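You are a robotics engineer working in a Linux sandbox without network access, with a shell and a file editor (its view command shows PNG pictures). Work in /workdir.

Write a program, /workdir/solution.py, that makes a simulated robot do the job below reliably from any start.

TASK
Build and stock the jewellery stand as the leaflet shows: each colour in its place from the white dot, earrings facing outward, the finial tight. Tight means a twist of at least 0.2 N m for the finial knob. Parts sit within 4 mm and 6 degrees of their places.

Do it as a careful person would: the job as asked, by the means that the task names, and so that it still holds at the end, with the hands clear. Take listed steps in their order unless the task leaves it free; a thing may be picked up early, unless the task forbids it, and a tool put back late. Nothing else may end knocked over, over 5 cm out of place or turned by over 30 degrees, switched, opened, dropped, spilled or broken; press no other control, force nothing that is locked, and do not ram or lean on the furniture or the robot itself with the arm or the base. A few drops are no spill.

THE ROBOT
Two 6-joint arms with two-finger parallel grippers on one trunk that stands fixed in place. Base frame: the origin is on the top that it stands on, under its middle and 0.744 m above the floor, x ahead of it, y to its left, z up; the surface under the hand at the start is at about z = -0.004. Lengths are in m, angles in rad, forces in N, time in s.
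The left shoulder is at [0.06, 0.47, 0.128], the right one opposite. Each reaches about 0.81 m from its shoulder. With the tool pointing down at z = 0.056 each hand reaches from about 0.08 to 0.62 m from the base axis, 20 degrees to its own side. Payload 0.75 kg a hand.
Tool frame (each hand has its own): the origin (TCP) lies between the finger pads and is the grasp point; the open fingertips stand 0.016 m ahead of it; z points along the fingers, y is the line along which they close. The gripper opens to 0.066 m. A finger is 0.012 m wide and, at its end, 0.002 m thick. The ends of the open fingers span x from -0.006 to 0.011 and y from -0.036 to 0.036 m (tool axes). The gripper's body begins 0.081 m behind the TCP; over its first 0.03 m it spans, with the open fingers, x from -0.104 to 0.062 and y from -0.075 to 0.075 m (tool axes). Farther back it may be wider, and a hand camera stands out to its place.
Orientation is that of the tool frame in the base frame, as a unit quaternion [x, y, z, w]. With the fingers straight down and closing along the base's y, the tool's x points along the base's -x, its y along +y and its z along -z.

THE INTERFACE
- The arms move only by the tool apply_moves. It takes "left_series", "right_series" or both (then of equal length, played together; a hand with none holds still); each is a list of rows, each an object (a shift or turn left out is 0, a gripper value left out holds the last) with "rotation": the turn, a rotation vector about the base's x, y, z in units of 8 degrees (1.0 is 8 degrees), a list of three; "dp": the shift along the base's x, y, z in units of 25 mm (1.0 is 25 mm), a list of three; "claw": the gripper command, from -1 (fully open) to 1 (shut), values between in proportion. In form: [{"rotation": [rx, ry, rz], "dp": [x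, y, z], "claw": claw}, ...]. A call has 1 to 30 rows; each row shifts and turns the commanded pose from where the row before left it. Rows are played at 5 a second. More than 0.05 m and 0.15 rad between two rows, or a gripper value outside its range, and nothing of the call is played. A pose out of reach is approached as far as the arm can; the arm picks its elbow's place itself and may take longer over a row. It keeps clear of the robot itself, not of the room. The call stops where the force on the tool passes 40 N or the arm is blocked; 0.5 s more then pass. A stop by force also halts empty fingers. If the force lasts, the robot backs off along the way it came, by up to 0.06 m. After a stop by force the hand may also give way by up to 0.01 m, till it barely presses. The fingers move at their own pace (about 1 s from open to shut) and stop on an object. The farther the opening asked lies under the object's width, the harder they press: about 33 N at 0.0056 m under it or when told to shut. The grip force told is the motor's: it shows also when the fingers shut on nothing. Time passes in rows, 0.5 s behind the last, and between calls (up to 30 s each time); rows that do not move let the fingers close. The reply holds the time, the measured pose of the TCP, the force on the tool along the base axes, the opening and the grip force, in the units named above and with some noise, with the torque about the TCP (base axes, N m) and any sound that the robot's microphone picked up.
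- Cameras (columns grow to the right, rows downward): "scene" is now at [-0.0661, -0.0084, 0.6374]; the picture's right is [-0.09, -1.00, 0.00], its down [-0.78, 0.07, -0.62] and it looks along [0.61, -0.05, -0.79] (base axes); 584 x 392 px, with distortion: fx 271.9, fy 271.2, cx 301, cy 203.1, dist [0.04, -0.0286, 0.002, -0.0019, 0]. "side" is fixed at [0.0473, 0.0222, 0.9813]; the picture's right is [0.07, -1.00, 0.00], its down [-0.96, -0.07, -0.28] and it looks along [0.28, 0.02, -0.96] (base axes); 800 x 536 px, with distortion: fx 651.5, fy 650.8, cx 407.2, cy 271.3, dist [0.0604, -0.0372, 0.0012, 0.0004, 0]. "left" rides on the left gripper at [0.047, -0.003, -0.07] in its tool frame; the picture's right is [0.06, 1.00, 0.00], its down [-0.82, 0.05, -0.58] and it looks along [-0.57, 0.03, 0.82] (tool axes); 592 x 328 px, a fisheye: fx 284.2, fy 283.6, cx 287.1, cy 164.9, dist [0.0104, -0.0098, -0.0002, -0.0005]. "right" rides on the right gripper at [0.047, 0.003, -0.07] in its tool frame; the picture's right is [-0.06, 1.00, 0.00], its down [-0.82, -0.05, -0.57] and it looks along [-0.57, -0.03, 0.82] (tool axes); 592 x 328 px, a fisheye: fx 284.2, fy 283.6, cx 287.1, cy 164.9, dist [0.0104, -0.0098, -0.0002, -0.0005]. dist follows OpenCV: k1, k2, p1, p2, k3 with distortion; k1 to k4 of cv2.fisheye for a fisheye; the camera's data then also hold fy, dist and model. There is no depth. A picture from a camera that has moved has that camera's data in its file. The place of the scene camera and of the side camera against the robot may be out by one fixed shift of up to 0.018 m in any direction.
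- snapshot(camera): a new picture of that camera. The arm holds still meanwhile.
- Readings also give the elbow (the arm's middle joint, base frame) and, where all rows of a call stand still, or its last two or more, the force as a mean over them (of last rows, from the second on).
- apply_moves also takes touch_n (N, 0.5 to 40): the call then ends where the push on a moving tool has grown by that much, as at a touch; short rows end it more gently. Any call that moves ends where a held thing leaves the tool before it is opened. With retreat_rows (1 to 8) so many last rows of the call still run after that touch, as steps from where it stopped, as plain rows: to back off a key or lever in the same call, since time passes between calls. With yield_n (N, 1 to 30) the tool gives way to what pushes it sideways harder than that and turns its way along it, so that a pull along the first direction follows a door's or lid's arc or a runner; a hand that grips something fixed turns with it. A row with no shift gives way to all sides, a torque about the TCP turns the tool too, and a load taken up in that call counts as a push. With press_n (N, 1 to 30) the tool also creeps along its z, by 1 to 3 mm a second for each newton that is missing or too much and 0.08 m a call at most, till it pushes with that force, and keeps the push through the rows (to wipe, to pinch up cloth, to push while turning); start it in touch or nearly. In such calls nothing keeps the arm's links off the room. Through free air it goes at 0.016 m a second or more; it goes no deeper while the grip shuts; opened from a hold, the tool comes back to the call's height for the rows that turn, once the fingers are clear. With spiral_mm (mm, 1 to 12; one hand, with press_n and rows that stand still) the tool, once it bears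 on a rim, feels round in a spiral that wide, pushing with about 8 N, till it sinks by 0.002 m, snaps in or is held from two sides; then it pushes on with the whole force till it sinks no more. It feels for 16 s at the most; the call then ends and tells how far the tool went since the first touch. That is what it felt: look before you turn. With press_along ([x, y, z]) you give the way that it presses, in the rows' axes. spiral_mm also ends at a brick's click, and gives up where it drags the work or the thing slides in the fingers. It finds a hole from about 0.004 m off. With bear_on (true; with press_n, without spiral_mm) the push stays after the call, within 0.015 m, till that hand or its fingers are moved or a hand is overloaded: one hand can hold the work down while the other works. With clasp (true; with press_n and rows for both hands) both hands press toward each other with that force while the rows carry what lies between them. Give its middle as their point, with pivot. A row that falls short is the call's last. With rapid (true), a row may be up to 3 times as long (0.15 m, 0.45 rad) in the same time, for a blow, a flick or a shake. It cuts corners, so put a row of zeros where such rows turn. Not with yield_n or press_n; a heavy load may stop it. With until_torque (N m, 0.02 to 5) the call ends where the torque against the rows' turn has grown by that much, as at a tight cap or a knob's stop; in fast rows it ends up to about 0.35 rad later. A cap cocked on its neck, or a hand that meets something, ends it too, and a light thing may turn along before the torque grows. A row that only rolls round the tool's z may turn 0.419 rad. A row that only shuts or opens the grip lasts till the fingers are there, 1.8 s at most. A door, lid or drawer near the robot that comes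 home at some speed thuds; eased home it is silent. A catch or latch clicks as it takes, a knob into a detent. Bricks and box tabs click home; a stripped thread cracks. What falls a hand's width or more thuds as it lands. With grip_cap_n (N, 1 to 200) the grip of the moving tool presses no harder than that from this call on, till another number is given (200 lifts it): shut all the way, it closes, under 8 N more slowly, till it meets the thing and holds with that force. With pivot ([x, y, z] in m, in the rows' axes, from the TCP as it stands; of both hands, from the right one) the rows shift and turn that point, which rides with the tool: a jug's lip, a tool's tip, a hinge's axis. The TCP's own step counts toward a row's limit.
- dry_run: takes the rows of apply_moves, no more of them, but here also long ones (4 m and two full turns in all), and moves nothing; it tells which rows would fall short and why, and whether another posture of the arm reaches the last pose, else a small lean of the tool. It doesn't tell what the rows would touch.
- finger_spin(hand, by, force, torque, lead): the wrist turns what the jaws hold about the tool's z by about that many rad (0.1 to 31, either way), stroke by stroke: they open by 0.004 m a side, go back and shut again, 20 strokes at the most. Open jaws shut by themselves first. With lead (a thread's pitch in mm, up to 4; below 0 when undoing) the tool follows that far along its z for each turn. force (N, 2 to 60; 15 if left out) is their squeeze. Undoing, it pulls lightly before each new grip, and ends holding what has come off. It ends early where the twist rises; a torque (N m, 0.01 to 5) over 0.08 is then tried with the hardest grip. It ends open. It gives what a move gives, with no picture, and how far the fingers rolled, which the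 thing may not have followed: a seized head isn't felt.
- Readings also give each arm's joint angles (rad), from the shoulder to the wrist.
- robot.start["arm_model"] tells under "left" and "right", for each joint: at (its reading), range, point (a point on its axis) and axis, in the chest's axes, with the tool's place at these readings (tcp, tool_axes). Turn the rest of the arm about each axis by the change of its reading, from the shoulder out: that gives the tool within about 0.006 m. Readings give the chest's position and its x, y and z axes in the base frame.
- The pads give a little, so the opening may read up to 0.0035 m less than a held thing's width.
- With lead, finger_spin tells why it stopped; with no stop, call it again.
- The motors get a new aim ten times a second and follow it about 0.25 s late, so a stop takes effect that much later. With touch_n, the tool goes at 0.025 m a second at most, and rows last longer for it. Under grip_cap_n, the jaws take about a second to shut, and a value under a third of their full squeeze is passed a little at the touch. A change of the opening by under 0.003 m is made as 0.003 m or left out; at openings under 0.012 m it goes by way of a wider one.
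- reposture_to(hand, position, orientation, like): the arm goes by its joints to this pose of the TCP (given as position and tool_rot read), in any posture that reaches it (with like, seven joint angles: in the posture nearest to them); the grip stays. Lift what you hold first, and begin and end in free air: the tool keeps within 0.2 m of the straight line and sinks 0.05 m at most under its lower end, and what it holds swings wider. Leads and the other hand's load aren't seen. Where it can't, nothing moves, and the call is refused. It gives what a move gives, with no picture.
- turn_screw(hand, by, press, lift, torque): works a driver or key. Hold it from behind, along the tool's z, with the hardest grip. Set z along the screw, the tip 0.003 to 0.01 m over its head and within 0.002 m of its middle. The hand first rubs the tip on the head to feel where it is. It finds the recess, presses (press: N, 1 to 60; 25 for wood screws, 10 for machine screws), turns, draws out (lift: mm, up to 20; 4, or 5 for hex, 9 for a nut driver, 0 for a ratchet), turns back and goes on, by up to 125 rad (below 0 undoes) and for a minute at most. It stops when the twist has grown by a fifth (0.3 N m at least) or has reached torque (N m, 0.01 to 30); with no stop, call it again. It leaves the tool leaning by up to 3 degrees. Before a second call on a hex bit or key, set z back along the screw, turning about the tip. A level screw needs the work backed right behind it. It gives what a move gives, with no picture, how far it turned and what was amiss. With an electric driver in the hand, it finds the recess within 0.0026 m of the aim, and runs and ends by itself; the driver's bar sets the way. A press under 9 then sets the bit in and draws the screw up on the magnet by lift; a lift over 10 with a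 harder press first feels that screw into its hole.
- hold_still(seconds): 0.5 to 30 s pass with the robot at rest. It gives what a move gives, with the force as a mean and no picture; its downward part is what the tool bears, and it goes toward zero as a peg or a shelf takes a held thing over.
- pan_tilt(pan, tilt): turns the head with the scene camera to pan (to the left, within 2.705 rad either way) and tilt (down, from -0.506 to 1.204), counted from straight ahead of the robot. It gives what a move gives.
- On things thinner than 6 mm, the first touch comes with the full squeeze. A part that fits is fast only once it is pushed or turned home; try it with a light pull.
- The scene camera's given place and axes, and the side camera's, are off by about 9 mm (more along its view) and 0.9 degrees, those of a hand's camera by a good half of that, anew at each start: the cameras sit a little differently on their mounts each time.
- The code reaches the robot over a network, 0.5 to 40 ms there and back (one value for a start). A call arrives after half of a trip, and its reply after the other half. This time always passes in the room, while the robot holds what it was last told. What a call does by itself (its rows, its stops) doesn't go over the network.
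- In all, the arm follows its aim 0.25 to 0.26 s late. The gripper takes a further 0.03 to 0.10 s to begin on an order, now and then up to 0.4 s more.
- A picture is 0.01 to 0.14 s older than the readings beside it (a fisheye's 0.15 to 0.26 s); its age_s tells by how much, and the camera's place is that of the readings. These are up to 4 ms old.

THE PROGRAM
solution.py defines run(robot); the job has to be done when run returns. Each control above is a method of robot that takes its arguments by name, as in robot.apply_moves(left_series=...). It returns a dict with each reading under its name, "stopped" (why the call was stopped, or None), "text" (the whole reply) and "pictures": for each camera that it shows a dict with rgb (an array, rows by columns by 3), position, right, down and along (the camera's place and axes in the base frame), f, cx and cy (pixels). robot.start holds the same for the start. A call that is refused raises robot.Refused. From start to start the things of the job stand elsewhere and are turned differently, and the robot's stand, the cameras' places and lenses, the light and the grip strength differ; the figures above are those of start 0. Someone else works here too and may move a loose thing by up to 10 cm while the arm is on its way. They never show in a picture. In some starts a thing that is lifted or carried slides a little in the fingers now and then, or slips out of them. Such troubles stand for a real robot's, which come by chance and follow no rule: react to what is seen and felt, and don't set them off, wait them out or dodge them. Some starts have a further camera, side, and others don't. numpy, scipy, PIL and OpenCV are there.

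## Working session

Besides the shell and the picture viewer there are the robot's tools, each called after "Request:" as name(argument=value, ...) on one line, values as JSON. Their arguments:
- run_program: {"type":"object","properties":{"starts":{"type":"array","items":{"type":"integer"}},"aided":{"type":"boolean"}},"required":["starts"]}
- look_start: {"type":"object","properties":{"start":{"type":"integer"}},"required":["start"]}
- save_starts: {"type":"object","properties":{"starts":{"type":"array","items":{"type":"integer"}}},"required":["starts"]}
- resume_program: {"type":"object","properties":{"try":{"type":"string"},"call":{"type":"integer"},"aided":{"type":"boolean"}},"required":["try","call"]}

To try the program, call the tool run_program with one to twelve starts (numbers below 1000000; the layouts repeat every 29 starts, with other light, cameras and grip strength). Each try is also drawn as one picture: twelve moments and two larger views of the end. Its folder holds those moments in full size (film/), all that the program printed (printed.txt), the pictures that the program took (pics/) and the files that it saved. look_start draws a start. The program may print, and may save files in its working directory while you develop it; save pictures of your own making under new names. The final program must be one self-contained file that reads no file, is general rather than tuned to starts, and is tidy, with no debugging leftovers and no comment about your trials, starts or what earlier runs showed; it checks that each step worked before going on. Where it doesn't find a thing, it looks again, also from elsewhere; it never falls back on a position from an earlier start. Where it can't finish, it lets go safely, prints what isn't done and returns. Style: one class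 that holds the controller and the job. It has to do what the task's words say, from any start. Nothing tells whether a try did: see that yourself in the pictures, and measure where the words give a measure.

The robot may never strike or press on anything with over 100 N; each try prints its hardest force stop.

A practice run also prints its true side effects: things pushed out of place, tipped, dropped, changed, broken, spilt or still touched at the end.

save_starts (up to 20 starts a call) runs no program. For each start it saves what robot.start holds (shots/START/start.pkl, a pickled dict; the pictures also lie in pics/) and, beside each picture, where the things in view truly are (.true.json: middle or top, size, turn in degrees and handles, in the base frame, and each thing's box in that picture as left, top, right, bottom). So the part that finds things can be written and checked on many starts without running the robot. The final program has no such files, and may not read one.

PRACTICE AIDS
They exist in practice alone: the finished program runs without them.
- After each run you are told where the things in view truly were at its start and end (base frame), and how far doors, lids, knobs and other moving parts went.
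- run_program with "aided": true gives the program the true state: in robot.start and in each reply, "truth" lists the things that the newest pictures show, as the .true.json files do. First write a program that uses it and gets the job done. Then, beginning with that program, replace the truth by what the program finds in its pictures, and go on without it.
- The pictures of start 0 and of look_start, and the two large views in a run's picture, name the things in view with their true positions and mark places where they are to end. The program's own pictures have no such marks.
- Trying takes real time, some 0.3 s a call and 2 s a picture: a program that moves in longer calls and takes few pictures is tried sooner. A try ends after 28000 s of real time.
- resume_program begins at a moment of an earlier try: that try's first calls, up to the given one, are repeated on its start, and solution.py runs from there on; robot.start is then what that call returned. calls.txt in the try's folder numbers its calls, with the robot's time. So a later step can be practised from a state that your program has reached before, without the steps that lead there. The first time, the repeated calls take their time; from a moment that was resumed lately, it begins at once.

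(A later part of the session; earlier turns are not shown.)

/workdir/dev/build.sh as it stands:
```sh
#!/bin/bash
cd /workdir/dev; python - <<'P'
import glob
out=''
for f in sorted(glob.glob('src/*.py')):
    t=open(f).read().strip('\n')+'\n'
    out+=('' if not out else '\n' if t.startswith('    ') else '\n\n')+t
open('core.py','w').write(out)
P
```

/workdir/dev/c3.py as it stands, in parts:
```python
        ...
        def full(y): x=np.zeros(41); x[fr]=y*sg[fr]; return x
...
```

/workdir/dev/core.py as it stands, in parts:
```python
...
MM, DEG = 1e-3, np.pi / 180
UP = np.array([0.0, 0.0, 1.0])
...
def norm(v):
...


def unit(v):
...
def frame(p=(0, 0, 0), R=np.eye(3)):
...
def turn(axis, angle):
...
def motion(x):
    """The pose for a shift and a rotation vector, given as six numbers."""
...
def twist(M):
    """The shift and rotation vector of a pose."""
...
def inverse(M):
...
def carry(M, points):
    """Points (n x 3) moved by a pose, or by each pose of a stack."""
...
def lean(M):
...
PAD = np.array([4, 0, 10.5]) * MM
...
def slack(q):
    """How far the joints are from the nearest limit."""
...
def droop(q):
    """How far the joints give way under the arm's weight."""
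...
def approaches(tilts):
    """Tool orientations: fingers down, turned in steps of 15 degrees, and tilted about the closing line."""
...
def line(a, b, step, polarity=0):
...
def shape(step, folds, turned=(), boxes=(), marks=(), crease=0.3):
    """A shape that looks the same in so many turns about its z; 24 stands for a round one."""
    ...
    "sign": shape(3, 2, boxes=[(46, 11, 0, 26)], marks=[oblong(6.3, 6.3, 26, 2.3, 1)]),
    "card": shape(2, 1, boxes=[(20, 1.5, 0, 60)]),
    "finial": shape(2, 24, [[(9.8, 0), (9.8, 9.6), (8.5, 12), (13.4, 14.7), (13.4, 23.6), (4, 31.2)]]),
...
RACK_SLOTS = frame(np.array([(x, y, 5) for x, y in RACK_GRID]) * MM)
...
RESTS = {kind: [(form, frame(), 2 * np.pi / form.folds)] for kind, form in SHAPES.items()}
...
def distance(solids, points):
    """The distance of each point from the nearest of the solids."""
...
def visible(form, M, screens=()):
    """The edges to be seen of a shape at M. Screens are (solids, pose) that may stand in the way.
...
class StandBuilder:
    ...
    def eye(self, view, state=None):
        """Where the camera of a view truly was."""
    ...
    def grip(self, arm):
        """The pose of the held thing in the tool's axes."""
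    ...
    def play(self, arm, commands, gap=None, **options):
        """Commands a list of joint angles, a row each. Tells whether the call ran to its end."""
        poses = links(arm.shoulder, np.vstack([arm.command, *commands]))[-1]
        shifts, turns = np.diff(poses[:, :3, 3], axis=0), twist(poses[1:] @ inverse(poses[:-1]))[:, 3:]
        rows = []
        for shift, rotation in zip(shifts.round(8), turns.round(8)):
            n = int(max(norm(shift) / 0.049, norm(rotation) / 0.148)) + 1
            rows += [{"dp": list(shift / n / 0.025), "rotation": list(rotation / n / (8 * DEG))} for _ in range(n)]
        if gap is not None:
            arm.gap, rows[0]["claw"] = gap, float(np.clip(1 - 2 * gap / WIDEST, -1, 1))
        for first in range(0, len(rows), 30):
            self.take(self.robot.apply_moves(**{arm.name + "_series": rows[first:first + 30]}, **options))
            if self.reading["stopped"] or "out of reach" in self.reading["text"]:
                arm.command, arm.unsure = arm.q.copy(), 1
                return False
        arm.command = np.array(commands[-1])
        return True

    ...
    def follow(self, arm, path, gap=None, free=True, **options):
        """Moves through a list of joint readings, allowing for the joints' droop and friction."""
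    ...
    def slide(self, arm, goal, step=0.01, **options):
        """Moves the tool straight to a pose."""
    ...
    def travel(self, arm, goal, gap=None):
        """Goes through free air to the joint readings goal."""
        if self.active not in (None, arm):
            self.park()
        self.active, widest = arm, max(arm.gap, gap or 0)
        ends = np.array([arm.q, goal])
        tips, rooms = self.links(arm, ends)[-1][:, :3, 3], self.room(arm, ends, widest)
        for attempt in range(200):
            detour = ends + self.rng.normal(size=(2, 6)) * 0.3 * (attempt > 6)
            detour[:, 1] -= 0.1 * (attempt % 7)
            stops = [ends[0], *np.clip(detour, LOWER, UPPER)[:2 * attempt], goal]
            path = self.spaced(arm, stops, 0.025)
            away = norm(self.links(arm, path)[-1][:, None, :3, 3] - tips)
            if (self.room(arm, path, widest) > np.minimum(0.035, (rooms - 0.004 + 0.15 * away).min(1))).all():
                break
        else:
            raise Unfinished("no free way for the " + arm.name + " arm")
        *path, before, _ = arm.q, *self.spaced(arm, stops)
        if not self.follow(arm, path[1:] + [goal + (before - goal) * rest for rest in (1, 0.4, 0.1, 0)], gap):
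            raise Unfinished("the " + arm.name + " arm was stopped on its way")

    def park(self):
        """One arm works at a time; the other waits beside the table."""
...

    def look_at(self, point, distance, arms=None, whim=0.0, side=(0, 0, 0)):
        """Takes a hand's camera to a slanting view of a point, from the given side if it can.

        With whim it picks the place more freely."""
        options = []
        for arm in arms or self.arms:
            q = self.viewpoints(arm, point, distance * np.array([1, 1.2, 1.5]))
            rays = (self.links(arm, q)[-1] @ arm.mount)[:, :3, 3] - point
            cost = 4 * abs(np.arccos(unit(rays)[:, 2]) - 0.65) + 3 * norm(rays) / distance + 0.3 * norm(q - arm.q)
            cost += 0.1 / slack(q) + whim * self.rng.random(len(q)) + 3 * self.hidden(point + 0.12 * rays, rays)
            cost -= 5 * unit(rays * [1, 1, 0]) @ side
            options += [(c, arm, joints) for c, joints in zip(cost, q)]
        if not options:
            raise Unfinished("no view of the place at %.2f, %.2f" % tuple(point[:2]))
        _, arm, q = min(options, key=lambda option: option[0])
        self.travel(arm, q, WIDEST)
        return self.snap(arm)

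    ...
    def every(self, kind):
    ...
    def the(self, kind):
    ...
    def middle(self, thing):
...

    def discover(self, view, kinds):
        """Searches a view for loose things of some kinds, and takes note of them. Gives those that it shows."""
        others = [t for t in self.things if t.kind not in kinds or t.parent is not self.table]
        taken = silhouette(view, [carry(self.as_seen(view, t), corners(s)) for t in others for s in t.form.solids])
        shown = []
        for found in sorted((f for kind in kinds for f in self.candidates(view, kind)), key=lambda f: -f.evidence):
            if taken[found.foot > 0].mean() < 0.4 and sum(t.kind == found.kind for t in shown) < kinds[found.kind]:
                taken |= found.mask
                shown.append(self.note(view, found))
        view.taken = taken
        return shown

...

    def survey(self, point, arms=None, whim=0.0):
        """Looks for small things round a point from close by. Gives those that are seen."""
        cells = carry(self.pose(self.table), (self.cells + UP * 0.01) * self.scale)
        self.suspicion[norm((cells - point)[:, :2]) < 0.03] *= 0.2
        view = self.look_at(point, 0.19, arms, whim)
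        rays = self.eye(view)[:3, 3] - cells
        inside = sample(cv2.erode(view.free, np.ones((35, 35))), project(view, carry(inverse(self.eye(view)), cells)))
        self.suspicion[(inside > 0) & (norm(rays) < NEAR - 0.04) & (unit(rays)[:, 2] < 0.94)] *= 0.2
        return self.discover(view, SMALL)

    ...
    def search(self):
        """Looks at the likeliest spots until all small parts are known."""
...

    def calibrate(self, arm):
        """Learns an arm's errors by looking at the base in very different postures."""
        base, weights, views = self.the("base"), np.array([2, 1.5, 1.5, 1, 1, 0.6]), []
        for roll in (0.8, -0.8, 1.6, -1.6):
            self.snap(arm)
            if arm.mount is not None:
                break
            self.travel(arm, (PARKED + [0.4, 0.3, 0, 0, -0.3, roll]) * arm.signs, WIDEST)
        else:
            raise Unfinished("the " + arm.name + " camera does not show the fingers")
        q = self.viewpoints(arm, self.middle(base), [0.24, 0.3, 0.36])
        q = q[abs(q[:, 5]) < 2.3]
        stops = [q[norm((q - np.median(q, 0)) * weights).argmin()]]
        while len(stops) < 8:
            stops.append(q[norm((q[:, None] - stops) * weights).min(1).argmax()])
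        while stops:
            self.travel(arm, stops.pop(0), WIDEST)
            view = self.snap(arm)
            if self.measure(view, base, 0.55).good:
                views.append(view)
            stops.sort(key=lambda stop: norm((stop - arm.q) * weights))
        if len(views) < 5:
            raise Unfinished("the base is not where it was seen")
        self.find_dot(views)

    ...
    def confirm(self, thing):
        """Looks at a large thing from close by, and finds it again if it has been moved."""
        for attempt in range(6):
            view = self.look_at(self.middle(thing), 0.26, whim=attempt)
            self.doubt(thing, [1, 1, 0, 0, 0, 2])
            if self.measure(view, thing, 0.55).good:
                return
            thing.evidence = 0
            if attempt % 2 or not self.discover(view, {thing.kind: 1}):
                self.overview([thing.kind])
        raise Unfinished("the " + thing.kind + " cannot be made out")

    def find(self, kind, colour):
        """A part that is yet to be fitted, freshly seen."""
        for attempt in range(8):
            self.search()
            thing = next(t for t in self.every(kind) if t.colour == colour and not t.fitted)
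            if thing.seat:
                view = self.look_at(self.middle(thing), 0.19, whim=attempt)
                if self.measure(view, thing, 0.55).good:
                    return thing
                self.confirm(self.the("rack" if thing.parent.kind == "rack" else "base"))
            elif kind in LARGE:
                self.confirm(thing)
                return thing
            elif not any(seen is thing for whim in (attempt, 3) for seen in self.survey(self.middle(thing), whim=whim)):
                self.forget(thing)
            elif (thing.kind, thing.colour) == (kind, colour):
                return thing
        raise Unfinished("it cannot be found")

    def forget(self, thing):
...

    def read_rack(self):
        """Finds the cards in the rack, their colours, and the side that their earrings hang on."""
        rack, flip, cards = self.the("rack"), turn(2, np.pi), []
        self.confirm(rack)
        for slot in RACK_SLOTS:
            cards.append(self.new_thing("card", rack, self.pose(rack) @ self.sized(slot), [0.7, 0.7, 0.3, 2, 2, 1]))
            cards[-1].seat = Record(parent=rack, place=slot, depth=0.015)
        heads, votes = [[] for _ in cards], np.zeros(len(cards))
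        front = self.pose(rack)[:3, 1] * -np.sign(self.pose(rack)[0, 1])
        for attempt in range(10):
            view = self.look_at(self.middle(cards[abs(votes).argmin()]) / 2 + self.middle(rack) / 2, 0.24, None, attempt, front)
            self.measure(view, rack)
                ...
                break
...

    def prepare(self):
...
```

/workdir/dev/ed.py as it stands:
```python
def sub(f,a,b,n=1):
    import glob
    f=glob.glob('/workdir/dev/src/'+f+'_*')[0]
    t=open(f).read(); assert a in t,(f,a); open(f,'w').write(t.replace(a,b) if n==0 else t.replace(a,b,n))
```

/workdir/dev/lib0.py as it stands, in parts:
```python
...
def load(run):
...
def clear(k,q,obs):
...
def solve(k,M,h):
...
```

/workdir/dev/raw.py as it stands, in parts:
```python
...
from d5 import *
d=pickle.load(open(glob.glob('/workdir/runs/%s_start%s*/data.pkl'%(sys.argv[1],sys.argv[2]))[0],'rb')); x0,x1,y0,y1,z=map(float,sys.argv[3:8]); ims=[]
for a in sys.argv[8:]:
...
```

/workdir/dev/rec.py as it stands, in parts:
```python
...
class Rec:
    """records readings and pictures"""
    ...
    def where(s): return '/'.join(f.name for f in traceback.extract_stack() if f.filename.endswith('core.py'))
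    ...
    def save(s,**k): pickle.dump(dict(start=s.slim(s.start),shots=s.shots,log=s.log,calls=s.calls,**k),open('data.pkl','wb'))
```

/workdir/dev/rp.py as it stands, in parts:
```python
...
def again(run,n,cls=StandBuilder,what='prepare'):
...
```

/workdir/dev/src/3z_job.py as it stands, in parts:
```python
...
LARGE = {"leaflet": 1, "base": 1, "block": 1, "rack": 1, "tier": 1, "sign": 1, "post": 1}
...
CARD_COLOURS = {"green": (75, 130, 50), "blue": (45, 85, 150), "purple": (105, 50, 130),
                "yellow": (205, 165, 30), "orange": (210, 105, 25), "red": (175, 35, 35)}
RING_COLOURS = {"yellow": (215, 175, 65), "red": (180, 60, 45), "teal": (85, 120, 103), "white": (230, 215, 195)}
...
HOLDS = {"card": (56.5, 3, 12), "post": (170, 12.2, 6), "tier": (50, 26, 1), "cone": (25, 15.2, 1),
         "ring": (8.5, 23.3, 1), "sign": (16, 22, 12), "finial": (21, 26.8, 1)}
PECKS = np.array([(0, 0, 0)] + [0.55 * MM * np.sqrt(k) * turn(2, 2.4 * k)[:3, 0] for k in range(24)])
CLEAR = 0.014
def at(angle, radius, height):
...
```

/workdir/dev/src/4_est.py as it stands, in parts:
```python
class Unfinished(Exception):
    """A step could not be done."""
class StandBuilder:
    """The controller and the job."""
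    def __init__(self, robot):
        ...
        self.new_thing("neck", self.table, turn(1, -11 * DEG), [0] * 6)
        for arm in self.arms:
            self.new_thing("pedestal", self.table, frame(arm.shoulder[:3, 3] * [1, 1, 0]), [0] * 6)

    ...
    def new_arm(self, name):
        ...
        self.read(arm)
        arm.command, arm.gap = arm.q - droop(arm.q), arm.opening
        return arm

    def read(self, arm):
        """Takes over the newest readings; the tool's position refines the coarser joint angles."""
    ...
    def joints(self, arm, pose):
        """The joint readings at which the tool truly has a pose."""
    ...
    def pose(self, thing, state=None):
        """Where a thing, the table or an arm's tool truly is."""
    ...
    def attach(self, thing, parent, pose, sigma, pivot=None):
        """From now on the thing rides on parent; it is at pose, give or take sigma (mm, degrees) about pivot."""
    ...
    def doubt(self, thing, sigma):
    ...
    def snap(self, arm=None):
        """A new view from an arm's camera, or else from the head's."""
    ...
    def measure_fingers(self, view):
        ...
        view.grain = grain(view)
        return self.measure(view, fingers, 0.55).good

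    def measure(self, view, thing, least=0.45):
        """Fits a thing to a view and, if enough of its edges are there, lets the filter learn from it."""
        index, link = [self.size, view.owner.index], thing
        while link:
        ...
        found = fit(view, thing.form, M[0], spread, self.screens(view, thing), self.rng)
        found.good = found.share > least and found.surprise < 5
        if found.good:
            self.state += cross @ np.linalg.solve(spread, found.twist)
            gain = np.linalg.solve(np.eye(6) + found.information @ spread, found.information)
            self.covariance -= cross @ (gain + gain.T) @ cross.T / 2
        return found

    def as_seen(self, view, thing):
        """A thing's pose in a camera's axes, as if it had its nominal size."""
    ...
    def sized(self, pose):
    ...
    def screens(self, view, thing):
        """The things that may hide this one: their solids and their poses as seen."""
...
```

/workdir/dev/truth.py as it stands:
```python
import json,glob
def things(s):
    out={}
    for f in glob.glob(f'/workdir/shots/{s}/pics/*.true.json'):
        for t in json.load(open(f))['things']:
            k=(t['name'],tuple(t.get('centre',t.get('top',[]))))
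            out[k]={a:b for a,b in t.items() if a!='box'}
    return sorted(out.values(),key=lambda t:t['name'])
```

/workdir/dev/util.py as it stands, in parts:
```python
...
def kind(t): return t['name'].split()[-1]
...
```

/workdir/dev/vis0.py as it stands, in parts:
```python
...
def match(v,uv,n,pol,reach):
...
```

View /tmp/v/a.png

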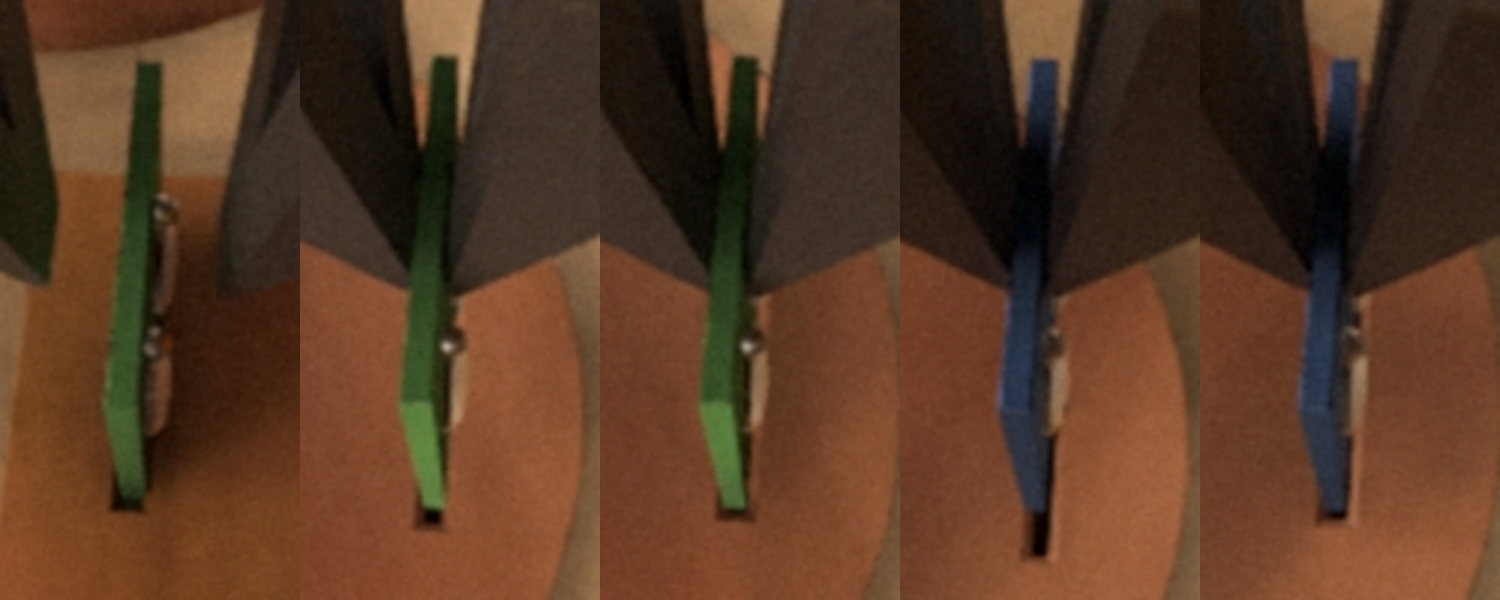

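```bash
cd /workdir/dev; cp -r src src_ctx3; python - <<'E'
from ed import sub
import re
# shapes
sub('2','''"card": shape(2, 1, boxes=[(20, 1.5, 0, 60)]),''','''"card": shape(2, 1, boxes=[(20, 1.5, 0, 60)],
                  marks=[line((x, -1.5, z), (x, 1.5, z), 2) for x in (-20, 20) for z in (0, 60)] * 2),''')
# job
t=open('src/3z_job.py').read()
t=t[:t.index('def at(')]+'''def part(kind, colour, parent, angle, radius, height, depth):
    """A part: its kind and colour, what it sits on, its place there (degrees, mm), and how deep it goes in."""
    place = turn(2, angle * DEG) @ frame((radius * MM, 0, height * MM)) @ turn(2, 90 * DEG * (kind == "card"))
    return Record(kind=kind, colour=colour, parent=parent, place=place, depth=depth * MM,
                  name=colour + " " + kind if colour else kind)


PEGS = (135, 45, 315, 225)
PARTS = [*(part("card", colour, "base", a, 71.9, 10.2, 15) for colour, a in zip(CARD_COLOURS, (60, 120, 180, 0, 300, 240))),
         part("post", None, "base", 0, 0, 6.5, 18),
         part("tier", None, "post", 0, 0, 103, 88),
         *(part("cone", None, "tier", a, 43.9, 1.3, 10) for a in PEGS),
         *(part("ring", colour, "tier", a, 43.9, 17.4, 34) for colour, a in zip(RING_COLOURS, PEGS)),
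         part("sign", None, "post", 0, 0, 164.4, 26),
         part("finial", None, "post", 0, 0, 195.8, 4.2)]

# The finial: the way that its thread draws it down, and the twist to which it is tightened (N m).
THREAD, TIGHT = 0.0048, 0.36

# How far (mm, degrees) a thing may have been nudged on the table, or have slid in the fingers.
NUDGE, SLIDE = (5, 5, 0, 0, 0, 6), (3, 0.2, 3, 1, 8, 1)
'''
open('src/3z_job.py','w').write(t)
# filter
sub('4','''    def measure(self, view, thing, least=0.45):
        """Fits a thing to a view and, if enough of its edges are there, lets the filter learn from it."""
''','''    def match(self, view, thing):
        """Fits a thing to a view, within what the filter holds possible."""
''')
sub('4','''        found.good = found.share > least and found.surprise < 5
        if found.good:
            self.state += cross @ np.linalg.solve(spread, found.twist)
            gain = np.linalg.solve(np.eye(6) + found.information @ spread, found.information)
            self.covariance -= cross @ (gain + gain.T) @ cross.T / 2
        return found
''','''        found.cross, found.spread, found.share = cross, spread, found.share * (found.surprise < 5)
        return found

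    def measure(self, view, thing, least=0.45, moved=None):
        """Lets the filter learn from a thing in a view, if enough of its edges are there. Tells whether they are.

        With moved, it also tries whether the thing, or what it stands on, has moved by about that much."""
        found = self.match(view, thing)
        if moved:
            before = self.covariance.copy()
            self.doubt(self.root(thing), moved)
            other = self.match(view, thing)
            if other.share > max(found.share, least) + 0.06:
                found = other
            else:
                self.covariance = before
        if found.share > least:
            self.state += found.cross @ np.linalg.solve(found.spread, found.twist)
            gain = np.linalg.solve(np.eye(6) + found.information @ found.spread, found.information)
            self.covariance -= found.cross @ (gain + gain.T) @ found.cross.T / 2
        return found.share > least

    def root(self, thing):
        """The thing that stands on the table, or is held, and carries this one."""
        return self.root(thing.parent) if thing.parent and thing.parent.parent else thing
''')
sub('4','0.55).good','0.55)')
sub('6','.good','',0)
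sub('6','''            self.doubt(thing, [1, 1, 0, 0, 0, 2])
            if self.measure(view, thing, 0.55):
                return
''','''            if self.measure(view, thing, 0.55, (8, 8, 0, 0, 0, 12)):
                return
''')
sub('5','arm.command, arm.unsure = arm.q.copy(), 1','arm.command, arm.unsure = arm.q - droop(arm.q), 1')
sub('5','''        self.active, widest = arm, max(arm.gap, gap or 0)
''','''        gap = None if arm.held else gap
        self.active, widest = arm, max(arm.opening, gap or 0)
''')
sub('5','''            cost -= 5 * unit(rays * [1, 1, 0]) @ side
''','''            cost += 3 * bool(arm.held) - 5 * unit(rays * [1, 1, 0]) @ side
''')
sub('5','arm.gap, rows[0]["claw"] = gap, float(','rows[0]["claw"] = float(')
sub('4','arm.command, arm.gap = arm.q - droop(arm.q), arm.opening','arm.command = arm.q - droop(arm.q)')
sub('6','''    def find(self, kind, colour):
        """A part that is yet to be fitted, freshly seen."""
        for attempt in range(8):
            self.search()
            thing = next(t for t in self.every(kind) if t.colour == colour and not t.fitted)
            if thing.seat:
                view = self.look_at(self.middle(thing), 0.19, whim=attempt)
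                if self.measure(view, thing, 0.55):
                    return thing
                self.confirm(self.the("rack" if thing.parent.kind == "rack" else "base"))
            elif kind in LARGE:
                self.confirm(thing)
                return thing
            elif not any(seen is thing for whim in (attempt, 3) for seen in self.survey(self.middle(thing), whim=whim)):
                self.forget(thing)
            elif (thing.kind, thing.colour) == (kind, colour):
                return thing
        raise Unfinished("it cannot be found")
''','''    def spares(self, part):
        """The things that can serve as this part, the surest first."""
        things = [t for t in self.every(part.kind) if t.colour == part.colour and not t.fitted]
        return sorted(things, key=lambda thing: -thing.evidence)

    def is_there(self, thing):
        """Looks at a thing from close by, and tells whether it is still where it was."""
        if thing.kind in LARGE and not thing.seat:
            self.confirm(thing)
            return True
        for whim in (0, 2, 4):
            if not thing.seat:
                if any(seen is thing for seen in self.survey(self.middle(thing), whim)):
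                    return True
            elif self.measure(self.look_at(self.middle(thing), 0.19, whim), thing):
                return True
            elif not whim:
                self.confirm(self.root(thing))
        return False
''')
sub('6','def survey(self, point, arms=None, whim=0.0)','def survey(self, point, whim)')
sub('6','0.19, arms, whim)','0.19, whim)')
sub('6','0.24, None, attempt, front)','0.24, attempt, front)')
sub('5','distance, arms=None, whim=0.0','distance, whim=0.0')
sub('5','in arms or self.arms','in self.arms')
E
cat > src/7_hands.py <<'E'
    # Choosing how to hold a part.

    def seat(self, part):
        return Record(parent=self.the(part.parent), place=part.place, depth=part.depth)

    def place(self, seat):
        return self.pose(seat.parent) @ self.sized(seat.place)

    def width(self, thing):
        return HOLDS[thing.kind][1] * MM * self.scale

    def rise(self, thing, seat):
        """How far the hand must go up to have the part, or else the open fingers, clear."""
        return max(seat.depth if seat else 0, thing.form.height - HOLDS[thing.kind][0] * MM) + 0.02

    def holds(self, thing):
        """Tool poses in a part's axes, by the way of closing and by tilt."""
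        height, _, steps = HOLDS[thing.kind]
        return frame(UP * height * MM * self.scale) @ approaches(np.arange(-100, 101, 10))[::steps] @ frame(-PAD)

    def effort(self, arm, thing, tools, rise):
        """How awkward it is to come straight down to each of these tool poses; infinite where it cannot be done."""
        q = np.array([self.joints(arm, frame(UP * up) @ tools) for up in (0, rise / 2, rise)])
        spare, cost = slack(q).min(0), np.full(tools.shape[:-2], np.inf)
        able = (spare > 0.01) & (abs(q[2] - q[0]).max(-1) < 0.9) & (abs(tools[..., 2, 1]) < 0.12)
        held, arm.held = arm.held, None
        room = self.room(arm, q[:, able], self.width(thing) + CLEAR, [thing], floor=-0.007).min(0)
        tilt, arm.held = np.arccos(-tools[able][:, 2, 2].clip(-1, 1)), held
        cost[able] = np.where(room > 0.004, 0.08 / spare[able] + 0.012 / room + 2 * tilt ** 2, np.inf)
        return cost

    def efforts(self, thing, pose, seat):
        """The efforts for a part at a pose, by arm, by its twin poses, by the way of closing and by tilt."""
        holds = self.holds(thing)
        costs = np.array([self.effort(arm, thing, pose @ holds, self.rise(thing, seat)) for arm in self.arms])
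        return costs.reshape(2, thing.form.folds, -1, holds.shape[1])

    def halts(self, thing):
        """Free seats, and spots on the table, where a part can be set down and taken anew."""
        seats = [self.seat(part) for part in PARTS if part.kind == thing.kind in ("card", "cone")]
        if thing.kind == "card":
            seats += [Record(parent=self.the("rack"), place=slot, depth=0.015) for slot in RACK_SLOTS]
            seats += [Record(parent=s.parent, place=s.place @ turn(2, np.pi), depth=s.depth) for s in seats]
        others = [t for t in self.things if t is not thing]
        seats = [s for s in seats if all(norm((self.pose(t) - self.place(s))[:3, 3]) > 0.01 for t in others)]
        if thing.kind == "card":
            return seats
        spots = self.rng.permutation(self.cells[norm((self.cells - [0.32, 0, 0]) * [1, 0.55, 1]) < 0.2])
        for other in others:
            points = carry(inverse(self.pose(other)) @ self.pose(self.table), spots * self.scale) / self.scale
            spots = spots[distance(other.form.solids, points) > thing.form.radius + 0.04]
        rests = [frame()] + [rest for _, rest, _ in RESTS[thing.kind][1:] if lean(self.pose(thing)) > 1]
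        return seats + [Record(parent=self.table, place=frame(spot) @ turn(2, 2.4 * k) @ rest, depth=0)
                        for k, spot in enumerate(spots[:24]) for rest in rests]

    def leg(self, start, end):
        """The effort of a move for each way to take the part, given the efforts at its two ends."""
        return start + end.min(1, keepdims=True)

    def plan(self, thing, seat):
        """The arm and hold with which to take a part, and where to: its seat, or a halt on the way there."""
        here, there = self.efforts(thing, self.pose(thing), thing.seat), self.efforts(thing, self.place(seat), seat)
        options = [(self.leg(here, there), seat)]
        for halt in self.halts(thing) if options[0][0].min() > 6 else ():
            between = self.efforts(thing, self.place(halt), halt)
            shaky = thing.kind in ("cone", "post") and not halt.depth and lean(halt.place) < 1
            options.append((self.leg(here, between) + self.leg(between, there).min() + 5 * shaky, halt))
        costs, target = min(options, key=lambda option: option[0].min())
        if costs.min() == np.inf:
            raise Unfinished("neither hand can bring it there")
        side, hold = divmod(costs.argmin(), costs[0].size)
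        return self.arms[side], self.holds(thing).reshape(-1, 4, 4)[hold], target

    def pair(self):
        """The next part and the thing for it. Like things are shared out by effort, and the hardest goes first."""
        self.search()
        parts = [part for part in self.to_do if part.name == self.to_do[0].name]
        things = self.spares(parts[0])[:len(parts)]
        if not things:
            raise Unfinished("it cannot be found")
        if len(parts) == 1:
            return parts[0], things[0]
        here = [self.efforts(thing, self.pose(thing), thing.seat) for thing in things]
        there = [self.efforts(things[0], self.place(seat), seat) for seat in map(self.seat, parts)]
        costs = np.array([[min(self.leg(a, b).min(), 20 + min(b.min(), 9)) for b in there] for a in here])
        row, column = max(zip(*linear_sum_assignment(costs)), key=lambda cell: costs[cell])
        return parts[column], things[row]

    # Taking a part.

    def fingers(self, arm, gap):
        self.play(arm, [arm.command], gap)

    def grips(self, arm, thing):
        return self.width(thing) / 3 < arm.opening < self.width(thing) + 0.003

    def settle(self, arm, goal, height=1.3 * MM):
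        """Brings the tool to a pose as exactly as the arm allows, and to within height of its level."""
        for attempt in range(10):
            if not self.slide(arm, goal, 0.005):
                raise Unfinished("the " + arm.name + " hand was stopped")
            miss = (self.pose(arm) - goal)[:3, 3] / (1 + 0.1 * attempt)
            if norm(miss[:2]) < 0.7 * MM and abs(miss[2]) < height:
                return

    @contextmanager
    def above(self, arm, top, gap=None):
        """Brings the tool to a pose over the work, and afterwards straight up to that level again."""
        self.travel(arm, self.joints(arm, top), gap)
        try:
            yield
        finally:
            self.slide(arm, frame(UP * (top - self.pose(arm))[2, 3]) @ self.pose(arm), 0.005, free=False)

    def approach(self, arm, thing, hold, heights):
        """Lowers the open fingers round a thing, looking at it on the way."""
        for height in heights:
            self.doubt(thing, [0.3, 0.3, 0.1, 0, 0, 0])
            if not self.measure(self.snap(arm), thing, 0.38, NUDGE):
                raise Unfinished("it is not where it was seen")
            self.settle(arm, frame(UP * height) @ self.pose(thing) @ hold, 1.3 * MM + height / 4)

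    def pick(self, arm, thing, hold):
        rise = self.rise(thing, thing.seat)
        with self.above(arm, frame(UP * rise) @ self.pose(thing) @ hold, self.width(thing) + CLEAR):
            self.approach(arm, thing, hold, (rise / 2, 0))
            self.measure(self.snap(arm), thing)
            self.fingers(arm, 0)
            if not self.grips(arm, thing):
                self.fingers(arm, max(arm.opening, self.width(thing)) + CLEAR)
                raise Unfinished("the fingers missed it")
            pad, wanted = self.pose(arm) @ frame(PAD), hold @ frame(PAD)
            astray = twist(inverse(pad) @ self.pose(thing) @ wanted) * [1, 0, 1, 0.5, 1, HOLDS[thing.kind][2] == 1]
            self.attach(thing, arm, pad @ motion(astray) @ inverse(wanted), [0.5, 0.4, 0.5, 1.5, 1, 0.7], pad)
            arm.held, thing.seat = thing, None
        self.check_hold(arm)

    def check_hold(self, arm):
        if not self.grips(arm, arm.held):
            self.forget(arm.held)
            arm.held = None
            raise Unfinished("it slipped from the fingers")

    # Fitting a part.

    def sight(self, view, seat):
        """Measures the large things that a seat belongs to. Tells whether they are in their place."""
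        guides = [t for t in self.things if t.kind in LARGE and self.root(t) is self.root(seat.parent)]
        return not guides or any([self.measure(view, guide, 0.5, NUDGE) for guide in guides])

    def height(self, thing, seat):
        return (self.pose(thing) - self.place(seat))[2, 3]

    def sink(self, arm, seat, level, leads):
        """Lowers the held part to a level over its seat. The command leads it only a little, so it never presses hard."""
        start, stalls = self.pose(arm), 0
        while stalls < len(leads):
            before = self.height(arm.held, seat)
            if before < level:
                return True
            self.slide(arm, frame(UP * ((self.pose(arm) - start)[2, 3] - leads[stalls] * MM)) @ start, 0.003, free=False)
            stalls = stalls + 1 if self.height(arm.held, seat) > before - 0.001 else 0
        return False

    def feel(self, arm, seat, tool, aside):
        """Brings the held part over its seat, finds the opening with light pecks, and lowers it all the way."""
        thing, depth = arm.held, seat.depth * self.scale
        for k, peck in enumerate(PECKS):
            if k % 5 == 0:
                if k:
                    self.slide(arm, aside @ tool(self.rise(thing, seat)))
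                self.check_hold(arm)
                view = self.snap(arm)
                self.doubt(thing, [0.2, 0.1, 0.2, 0.3, 0.7, 0.2])
                self.measure(view, thing, moved=SLIDE)
                if not self.sight(view, seat):
                    raise Unfinished("its place has moved")
                self.slide(arm, tool(depth + 0.01))
                self.sight(self.snap(arm), seat)
            self.settle(arm, frame(peck) @ tool(depth + 0.004), 0.003)
            if self.sink(arm, seat, max(depth - 0.004, 0.002), (4, 4.5)) or not depth:
                break
            self.slide(arm, frame(UP * 0.006) @ self.pose(arm), free=False)
        else:
            raise Unfinished("it does not go in")
        self.sink(arm, seat, 0.008, (9,))
        self.sink(arm, seat, 0.0005, (4, 6, 8))

    def insert(self, arm, seats):
        """Sets the held part into the first of these seats that the hand can reach, and lets go of it."""
        def tool(height):
            return frame(UP * height) @ self.place(seat) @ twin @ inverse(self.grip(arm))

        thing = arm.held
        twins = turn(2, np.arange(thing.form.folds) * 2 * np.pi / thing.form.folds)
        for seat in seats:
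            costs = self.effort(arm, thing, self.place(seat) @ twins @ inverse(self.grip(arm)), self.rise(thing, seat))
            if costs.min() < np.inf:
                break
        else:
            raise Unfinished("the hand cannot bring it there")
        twin, aside = twins[costs.argmin()], frame(self.place(seat)[:3, 1] * 0.011 * (thing.kind == "card"))
        with self.above(arm, aside @ tool(self.rise(thing, seat))):
            self.feel(arm, seat, tool, aside)
            self.check_hold(arm)
            self.measure(self.snap(arm), thing, moved=SLIDE)
            miss = twist(inverse(self.place(seat) @ twin) @ self.pose(thing))
            if abs(miss[2]) > 0.003 or norm(miss[:2]) > 0.006 or norm(miss[3:5]) > 6 * DEG:
                raise Unfinished("it does not go home")
            self.let_go(arm, thing)
            self.attach(thing, seat.parent, self.place(seat), PLAY.get(thing.kind, [0.5] * 5 + [1]))
            self.doubt(thing, [1.5 * (not seat.depth)] * 2 + [0] * 4)
            arm.held, thing.seat = None, seat if seat.depth else None
        if not self.measure(self.snap(arm), thing) and not self.is_there(thing):
            self.forget(thing)
            raise Unfinished("it did not stay in its place")

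    def let_go(self, arm, thing):
        self.slide(arm, self.pose(arm), free=False)
        self.fingers(arm, self.width(thing) + CLEAR)

    # Tightening the finial.

    def swing(self, finial, tool, angles):
        """A tool pose turned clockwise about the finial's axis."""
        axis = frame(self.middle(finial))
        return axis @ turn(2, -np.asarray(angles)) @ inverse(axis) @ tool

    def stroke(self, arm, finial, span, idle):
        """Turns the gripped finial step by step, and tells whether it has become tight.

        As the twist rises the hand bears down, so that the stand does not turn along on the table."""
        start, angle, rise = self.pose(arm), 0, idle[-1] - np.median(idle)
        while angle < span - 0.01:
            angle = min(span, angle + (7.5 if rise > 0.1 else 15) * DEG)
            level = (self.pose(arm) - start)[2, 3] - (0.008 + 0.035 * rise if rise > 0.08 else 0.002)
            if not self.slide(arm, frame(UP * level) @ self.swing(finial, start, angle), 0.015, free=False):
                raise Unfinished("the hand was stopped")
            idle.append(self.reading[arm.name + "_moment"][2])
            rise = idle[-1] - np.median(idle)
            if rise > TIGHT:
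                return True
        return False

    def tighten(self):
        finial, options = self.the("finial"), []
        holds, rise = self.holds(finial), self.rise(finial, None)
        for arm, costs in zip(self.arms, self.efforts(finial, self.pose(finial), None)[:, :, 0]):
            for steps in (3, 6, 10):
                worst = np.max([np.roll(costs, k, 0) for k in range(steps + 1)], 0) + 3 / steps
                options.append((worst.min(), arm, holds.reshape(-1, 4, 4)[worst.argmin()], steps * 15 * DEG))
        cost, arm, hold, span = min(options, key=lambda option: option[0])
        if cost == np.inf:
            raise Unfinished("neither hand can turn it")
        idle = [0.05] * 5
        with self.above(arm, frame(UP * rise) @ self.pose(finial) @ hold, self.width(finial) + CLEAR):
            for _ in range(int(7 * 2 * np.pi / span)):
                self.doubt(finial, [0, 0, 0.5, 0, 0, 0])
                self.approach(arm, finial, hold, [0])
                self.fingers(arm, 0)
                try:
                    if self.grips(arm, finial) and self.stroke(arm, finial, span, idle):
                        break
                finally:
                    self.let_go(arm, finial)
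                self.follow(arm, self.joints(arm, self.swing(finial, self.pose(finial) @ hold, np.linspace(span, 0, 20))))
            else:
                raise Unfinished("it does not become tight")
        if not self.is_there(finial) or self.height(finial, finial.seat) > 0.003 - THREAD:
            raise Unfinished("it has not come down on the sign")
E
cat > src/8_work.py <<'E'
    # The job.

    def fit_next(self):
        """Takes the next part to its seat, by way of a halt if need be."""
        for arm in self.arms:
            if arm.held:
                self.confirm(self.the("base"))
                self.insert(arm, [self.task.seat] + self.halts(arm.held))
        task = self.task
        if not task or not any(thing is task.thing for thing in self.spares(task.part)):
            part, thing = self.pair()
            task = self.task = Record(part=part, thing=thing, seat=self.seat(part))
        for _ in range(4):
            if task.thing.seat is task.seat:
                task.thing.fitted, self.task = True, None
                self.to_do = [part for part in self.to_do if part is not task.part]
                return
            if not self.is_there(task.thing):
                self.forget(task.thing)
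            if not any(thing is task.thing for thing in self.spares(task.part)):
                raise Unfinished("it cannot be found")
            arm, hold, target = self.plan(task.thing, task.seat)
            self.pick(arm, task.thing, hold)
            self.insert(arm, [target])
        raise Unfinished("it cannot be brought there")

    def persist(self, step, tries):
        """Runs a step until it has worked."""
        for _ in range(tries - 1):
            with suppress(Unfinished):
                return step()
        return step()

    def work(self):
        try:
            self.prepare()
            while self.to_do:
                self.persist(self.fit_next, 7)
            self.persist(self.tighten, 3)
        except (Unfinished, self.robot.Refused) as trouble:
            names = [part.name for part in self.to_do] + ["tightening the finial"]
            print("Stopped at: %s (%s). Not done: %s." % (names[0], trouble, ", ".join(names)))
        for arm in self.arms:
            with suppress(Unfinished):
                if arm.held:
                    self.insert(arm, self.halts(arm.held))
        with suppress(Unfinished):
            self.park()


def run(robot):
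    StandBuilder(robot).work()
E
python - <<'E'
from ed import sub
sub('1','from contextlib import suppress','from contextlib import contextmanager, suppress')
sub('4','self.things, self.active = [], None','self.things, self.active, self.to_do, self.task = [], None, list(PARTS), None')
sub('3z','NUDGE, SLIDE = (5, 5, 0, 0, 0, 6), (3, 0.2, 3, 1, 8, 1)\n','NUDGE, SLIDE = (5, 5, 0, 0, 0, 6), (3, 0.2, 3, 1, 8, 1)\nPLAY = {"card": (0.6, 0.5, 0.4, 2.5, 0.7, 1), "ring": (0.9, 0.9, 0.5, 1, 1, 0)}\n')
E
./build.sh; cat p1.py
```

```text
"""planner on true layouts"""
from util import *
from truth import things
import sys,time
def world(n):
    d=pickle.load(open('/workdir/shots/%d/start.pkl'%n,'rb')); b=StandBuilder(Replay(dict(start=d))); T=things(n)
    tb=[t for t in T if kind(t)=='base'][0]; b.state[b.size]=tb['size'][0]/.196; b.state[b.table.index]=tb['foot_top_z'][0]; Z=[0]*6; rc=iter(RING_COLOURS)
    for t in T:
        if kind(t)=='card': continue
        M=tpose(t)
        if t['tilt']>20: M[2,3]=tb['foot_top_z'][0]; M=M@RESTS['cone'][1][1]
        x=b.new_thing(kind(t),b.table,M,Z)
        if x.kind=='ring': x.colour=next(rc)
    C=[t for t in T if kind(t)=='card']; R=turn(2,C[0]['yaw']*DEG); P=np.array([c['centre'] for c in C]); P[:,2]=tb['foot_top_z'][0]
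    rack=b.new_thing('rack',b.table,frame(P.mean(0))@R@frame((-72.4/4*MM,0,0)),Z)
    for s,c in zip(RACK_SLOTS,'yellow blue purple red orange green'.split()):
        x=b.new_thing('card',rack,b.pose(rack)@b.sized(s),Z); x.colour=c; x.seat=Record(parent=rack,place=s,depth=.015)
    return b
if __name__=='__main__':
  for n in map(int,sys.argv[1:]) if sys.argv[1:] else range(29):
    b=world(n); out=[]; t0=time.time()
    for k,c,p,pl,dp in [x for s in STEPS for x in s]:
        seat=Record(parent=b.the(p),place=pl,depth=dp); th=next((t for t in b.every(k) if t.colour==c and not t.fitted),None); o=k[:2]
        if th is None: continue
        for leg in range(4):
            try: a,h,tg=b.plan(th,seat); o+=a.name[0].upper()+'%.0f'%(np.arccos(-h[2,2])/DEG/10)
            except Unfinished: tg=seat; o+='!!!'
            b.attach(th,tg.parent,b.place(tg),[0]*6); th.seat=tg if tg.depth else None
            if tg is seat: break
        th.fitted=True; out.append(o)
    print(n,*out,'%.0fs'%(time.time()-t0))
```

```bash
cd /workdir/dev; python - <<'E'
t=open('p1.py').read()
t=t[:t.index("    for k,c,p,pl,dp in")]+'''    b.search=lambda:0
    while len(b.to_do)>1:
        pt,th=b.pair(); seat=b.seat(pt); o=pt.kind[:2]
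        for leg in range(4):
            try: a,h,tg=b.plan(th,seat); o+=a.name[0].upper()+'%.0f'%(np.arccos(-h[2,2])/DEG/10)+('' if tg.depth else 'u' if lean(tg.place)<1 else 'l')
            except Unfinished: tg=seat; o+='!!!'
            b.attach(th,tg.parent,b.place(tg),[0]*6); th.seat=tg if tg.depth else None
            if tg is seat: break
        th.fitted=True; b.to_do=[p for p in b.to_do if p is not pt]
        if len(o)>4 or int(o[3])>3: out.append(o)
    print(n,*out,'%.0fs'%(time.time()-t0))
'''
open('p1.py','w').write(t)
E
cat > dbg.py <<'E'
from rec import *
class D(StandBuilder):
    def P(s,*a): s.robot.log.append('%d t%.0f '%(len(s.robot.calls),s.reading['time'])+' '.join(str(x) for x in a))
    def match(s,v,t): f=super().match(v,t); s.fs.append(f); return f
    def measure(s,v,t,least=.45,moved=None):
        s.fs=[]; a=s.as_seen(v,t); ok=super().measure(v,t,least,moved); w=s.robot.where(); M=s.as_seen(v,t); f=s.fs[0]
        if 'discover' not in w and 'calibrate' not in w and 'read_rack' not in w:
            s.P('  see',t.kind,'/'.join('%.2f'%g.share for g in s.fs),'len%.0f sur%.1f'%(f.length,f.surprise),('MOVED' if s.fs[-1].share>max(f.share,least)+.06 else '') if ok else 'BAD',(twist(inverse(a)@M)*np.repeat([1e3,1/DEG],3)).round(1),'#%d'%(len(s.robot.shots)-1))
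        if t.kind!='fingers': s.robot.shots[-1].setdefault('fits',[]).append((t.kind,M,visible(t.form,M,s.screens(v,t)).astype('f4'),ok))
        s.fs=[]; return ok
    def take(s,r):
        super().take(r); x=[l for l in r['text'].split('\n') if not l.startswith(('left','right','chest','time','head'))]
        if x: s.P('TEXT',x)
    def slide(s,arm,goal,*a,**k):
        r=super().slide(arm,goal,*a,**k); x=''; w=s.robot.where().split('/')[-1]
        if arm.held and getattr(s,'tg',None): x='rel %s tilt %.1f'%(((s.pose(arm.held)-s.place(s.tg))[:3,3]*1e3).round(1),lean(s.pose(arm.held))/DEG)
        if w=='stroke': x='M %.2f'%s.reading[arm.name+'_moment'][2]
        s.P('  '+w,'' if r else 'STOP',((s.pose(arm)-goal)[:3,3]*1e3).round(1),'F',arm.force.round(0),'o%.1f'%(arm.opening*1e3),x); return r
    def fingers(s,arm,gap): super().fingers(arm,gap); s.P('  fingers %.1f %.1f'%(arm.opening*1e3,s.reading[arm.name+'_gripper_force']))
    def pick(s,arm,t,h): s.tg=None; s.P('PICK',t.kind,t.colour,arm.name,'tilt %.0f'%(np.arcsin(h[2,0])/DEG)); return super().pick(arm,t,h)
    def feel(s,arm,seat,*a): s.tg=seat; s.P('INSERT',seat.depth); return super().feel(arm,seat,*a)
    def forget(s,t): s.P('FORGET',t.kind,t.colour,s.middle(t)); return super().forget(t)
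    def keep(s,tag):
        r=s.robot; pickle.dump({k:v for k,v in s.__dict__.items() if k not in('robot','reading')},open('state_%d.pkl'%len(r.calls),'wb')); s.P('STATE',tag); open('log.txt','w').write('\n'.join(r.log))
    def persist(s,step,n):
        def f():
            name=s.to_do[0].name if s.to_do else 'tighten'; s.keep(name)
            try: return step()
            except Unfinished as e: s.P('TROUBLE',name,e); print('%s: %s;'%(name,e),end=' '); raise
        return super().persist(f,n)
def go(robot,what='work',cls=None,state=None):
    r=Rec(robot); cls=cls or D
    if state: b=cls.__new__(cls); b.__dict__.update(pickle.load(open('/workdir/runs/'+state,'rb'))); b.robot=r; b.reading=robot.start if 'time' in robot.start else robot.hold_still(seconds=.5)
    else: b=cls(r)
    try: getattr(b,what)()
    except Exception as e: b.P(traceback.format_exc()); print(repr(e),[f.name for f in traceback.extract_tb(e.__traceback__)][-4:])
    print('fitted',sum(t.fitted for t in b.things),'cpu %.0f'%time.process_time())
    open('log.txt','w').write('\n'.join(r.log)); b.robot=None; open('core_used.py','w').write(SRC)
    r.save(things=[(t.kind,t.colour,b.pose(t),t.evidence) for t in b.things],scale=b.scale)
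SRC=open(core.__file__).read()
E
python p1.py 3 5 8 9 10 13 16 18 19 20 23 24 25 27 28
```

```text
3 2s
5 poR4 coR7 riR0uL0 siR3uL1 5s
8 coL4 riR0uL0 3s
9 coR6 4s
10 poR4 co!!! riR2uL0 5s
13 2s
16 caL0R0 coR5 4s
18 2s
19 coR5 riR0uL0 6s
20 co!!! 4s
23 co!!! 4s
24 caL0R0 coR6 4s
25 2s
27 poR8 coR6 riR0uL0 5s
28 coL7 coR5 siL4 5s
```

```bash
cd /workdir; cat > solution.py <<'E'
import os; os.environ['OPENBLAS_NUM_THREADS']='1'
import sys; sys.path.insert(0,'/workdir/dev')
from dbg import *
core.TIGHT=.6
class X(D):
    def work(s):
        arm=s.active; th=arm.held; s.to_do=[]; s.let_go(arm,th); th.seat=s.seat(PARTS[-1]); s.attach(th,th.seat.parent,frame(-UP*.0034)@s.place(th.seat),[.5]*6); arm.held=None
        s.slide(arm,frame(UP*.03)@s.pose(arm)); s.tighten()
def run(robot): go(robot,cls=X,state='018_start17/state_190.pkl')
E
```

```text
(no output)
```

Request:
resume_program(try="018_start17", call=465, aided=true)

```text
start 17: the program ran to its end; ended at 1325 s after 304 calls; force stops 0; side effects: none; picture: runs/020_start17/film.png
truly, at the start (base frame, m): jewellery stand base middle [0.23, 0.054, 0.01], turned 80.0 degrees; stand post middle [0.364, 0.076, 0.092], turned -81.0 degrees; ring tier middle [0.373, 0.275, 0.027], turned 153.0 degrees; header sign middle [0.363, -0.072, 0.01], turned -96.0 degrees; ring cone middle [0.47, -0.243, 0.021], turned -62.0 degrees; resin ring middle [0.423, -0.262, 0.002], turned -88.0 degrees; ring cone middle [0.172, -0.235, 0.021], turned 95.0 degrees; resin ring middle [0.086, -0.154, 0.002], turned 92.0 degrees; ring cone middle [0.419, -0.304, 0.021], turned -107.0 degrees; resin ring middle [0.445, -0.047, 0.002], turned -97.0 degrees; ring cone middle [0.164, -0.108, 0.021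], turned -120.0 degrees; resin ring middle [0.22, -0.126, 0.002], turned 72.0 degrees; drop earring card middle [0.204, 0.284, 0.031], turned -91.0 degrees; drop earring card middle [0.157, 0.218, 0.031], turned -91.0 degrees; drop earring card middle [0.161, 0.352, 0.031], turned -91.0 degrees; drop earring card middle [0.202, 0.216, 0.031], turned -91.0 degrees
truly, at the end (base frame, m): jewellery stand base middle [0.257, 0.059, 0.01], turned -86.0 degrees; stand post middle [0.257, 0.059, 0.097], turned 93.0 degrees; ring tier middle [0.257, 0.059, 0.129], turned 92.0 degrees; header sign middle [0.257, 0.059, 0.17], turned 91.0 degrees; ring cone middle [0.47, -0.243, 0.021], turned -62.0 degrees; resin ring middle [0.423, -0.262, 0.002], turned -88.0 degrees; ring cone middle [0.172, -0.235, 0.021], turned 95.0 degrees; resin ring middle [0.086, -0.154, 0.002], turned 92.0 degrees; ring cone middle [0.419, -0.304, 0.021], turned -107.0 degrees; resin ring middle [0.445, -0.047, 0.002], turned -97.0 degrees; ring cone middle [0.164, -0.108, 0.021], turned -120.0 degrees; resin ring middle [0.22, -0.126, 0.002], turned 72.0 degrees; drop earring card middle [0.204, 0.284, 0.031], turned -91.0 degrees; drop earring card middle [0.157, 0.218, 0.031], turned -91.0 degrees; drop earring card middle [0.161, 0.352, 0.031], turned -91.0 degrees; drop earring card middle [0.319, 0.03, 0.035], turned 64.0 degrees
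Unfinished('it does not become tight') ['go', 'work', 'tighten']
fitted 6 cpu 3
```

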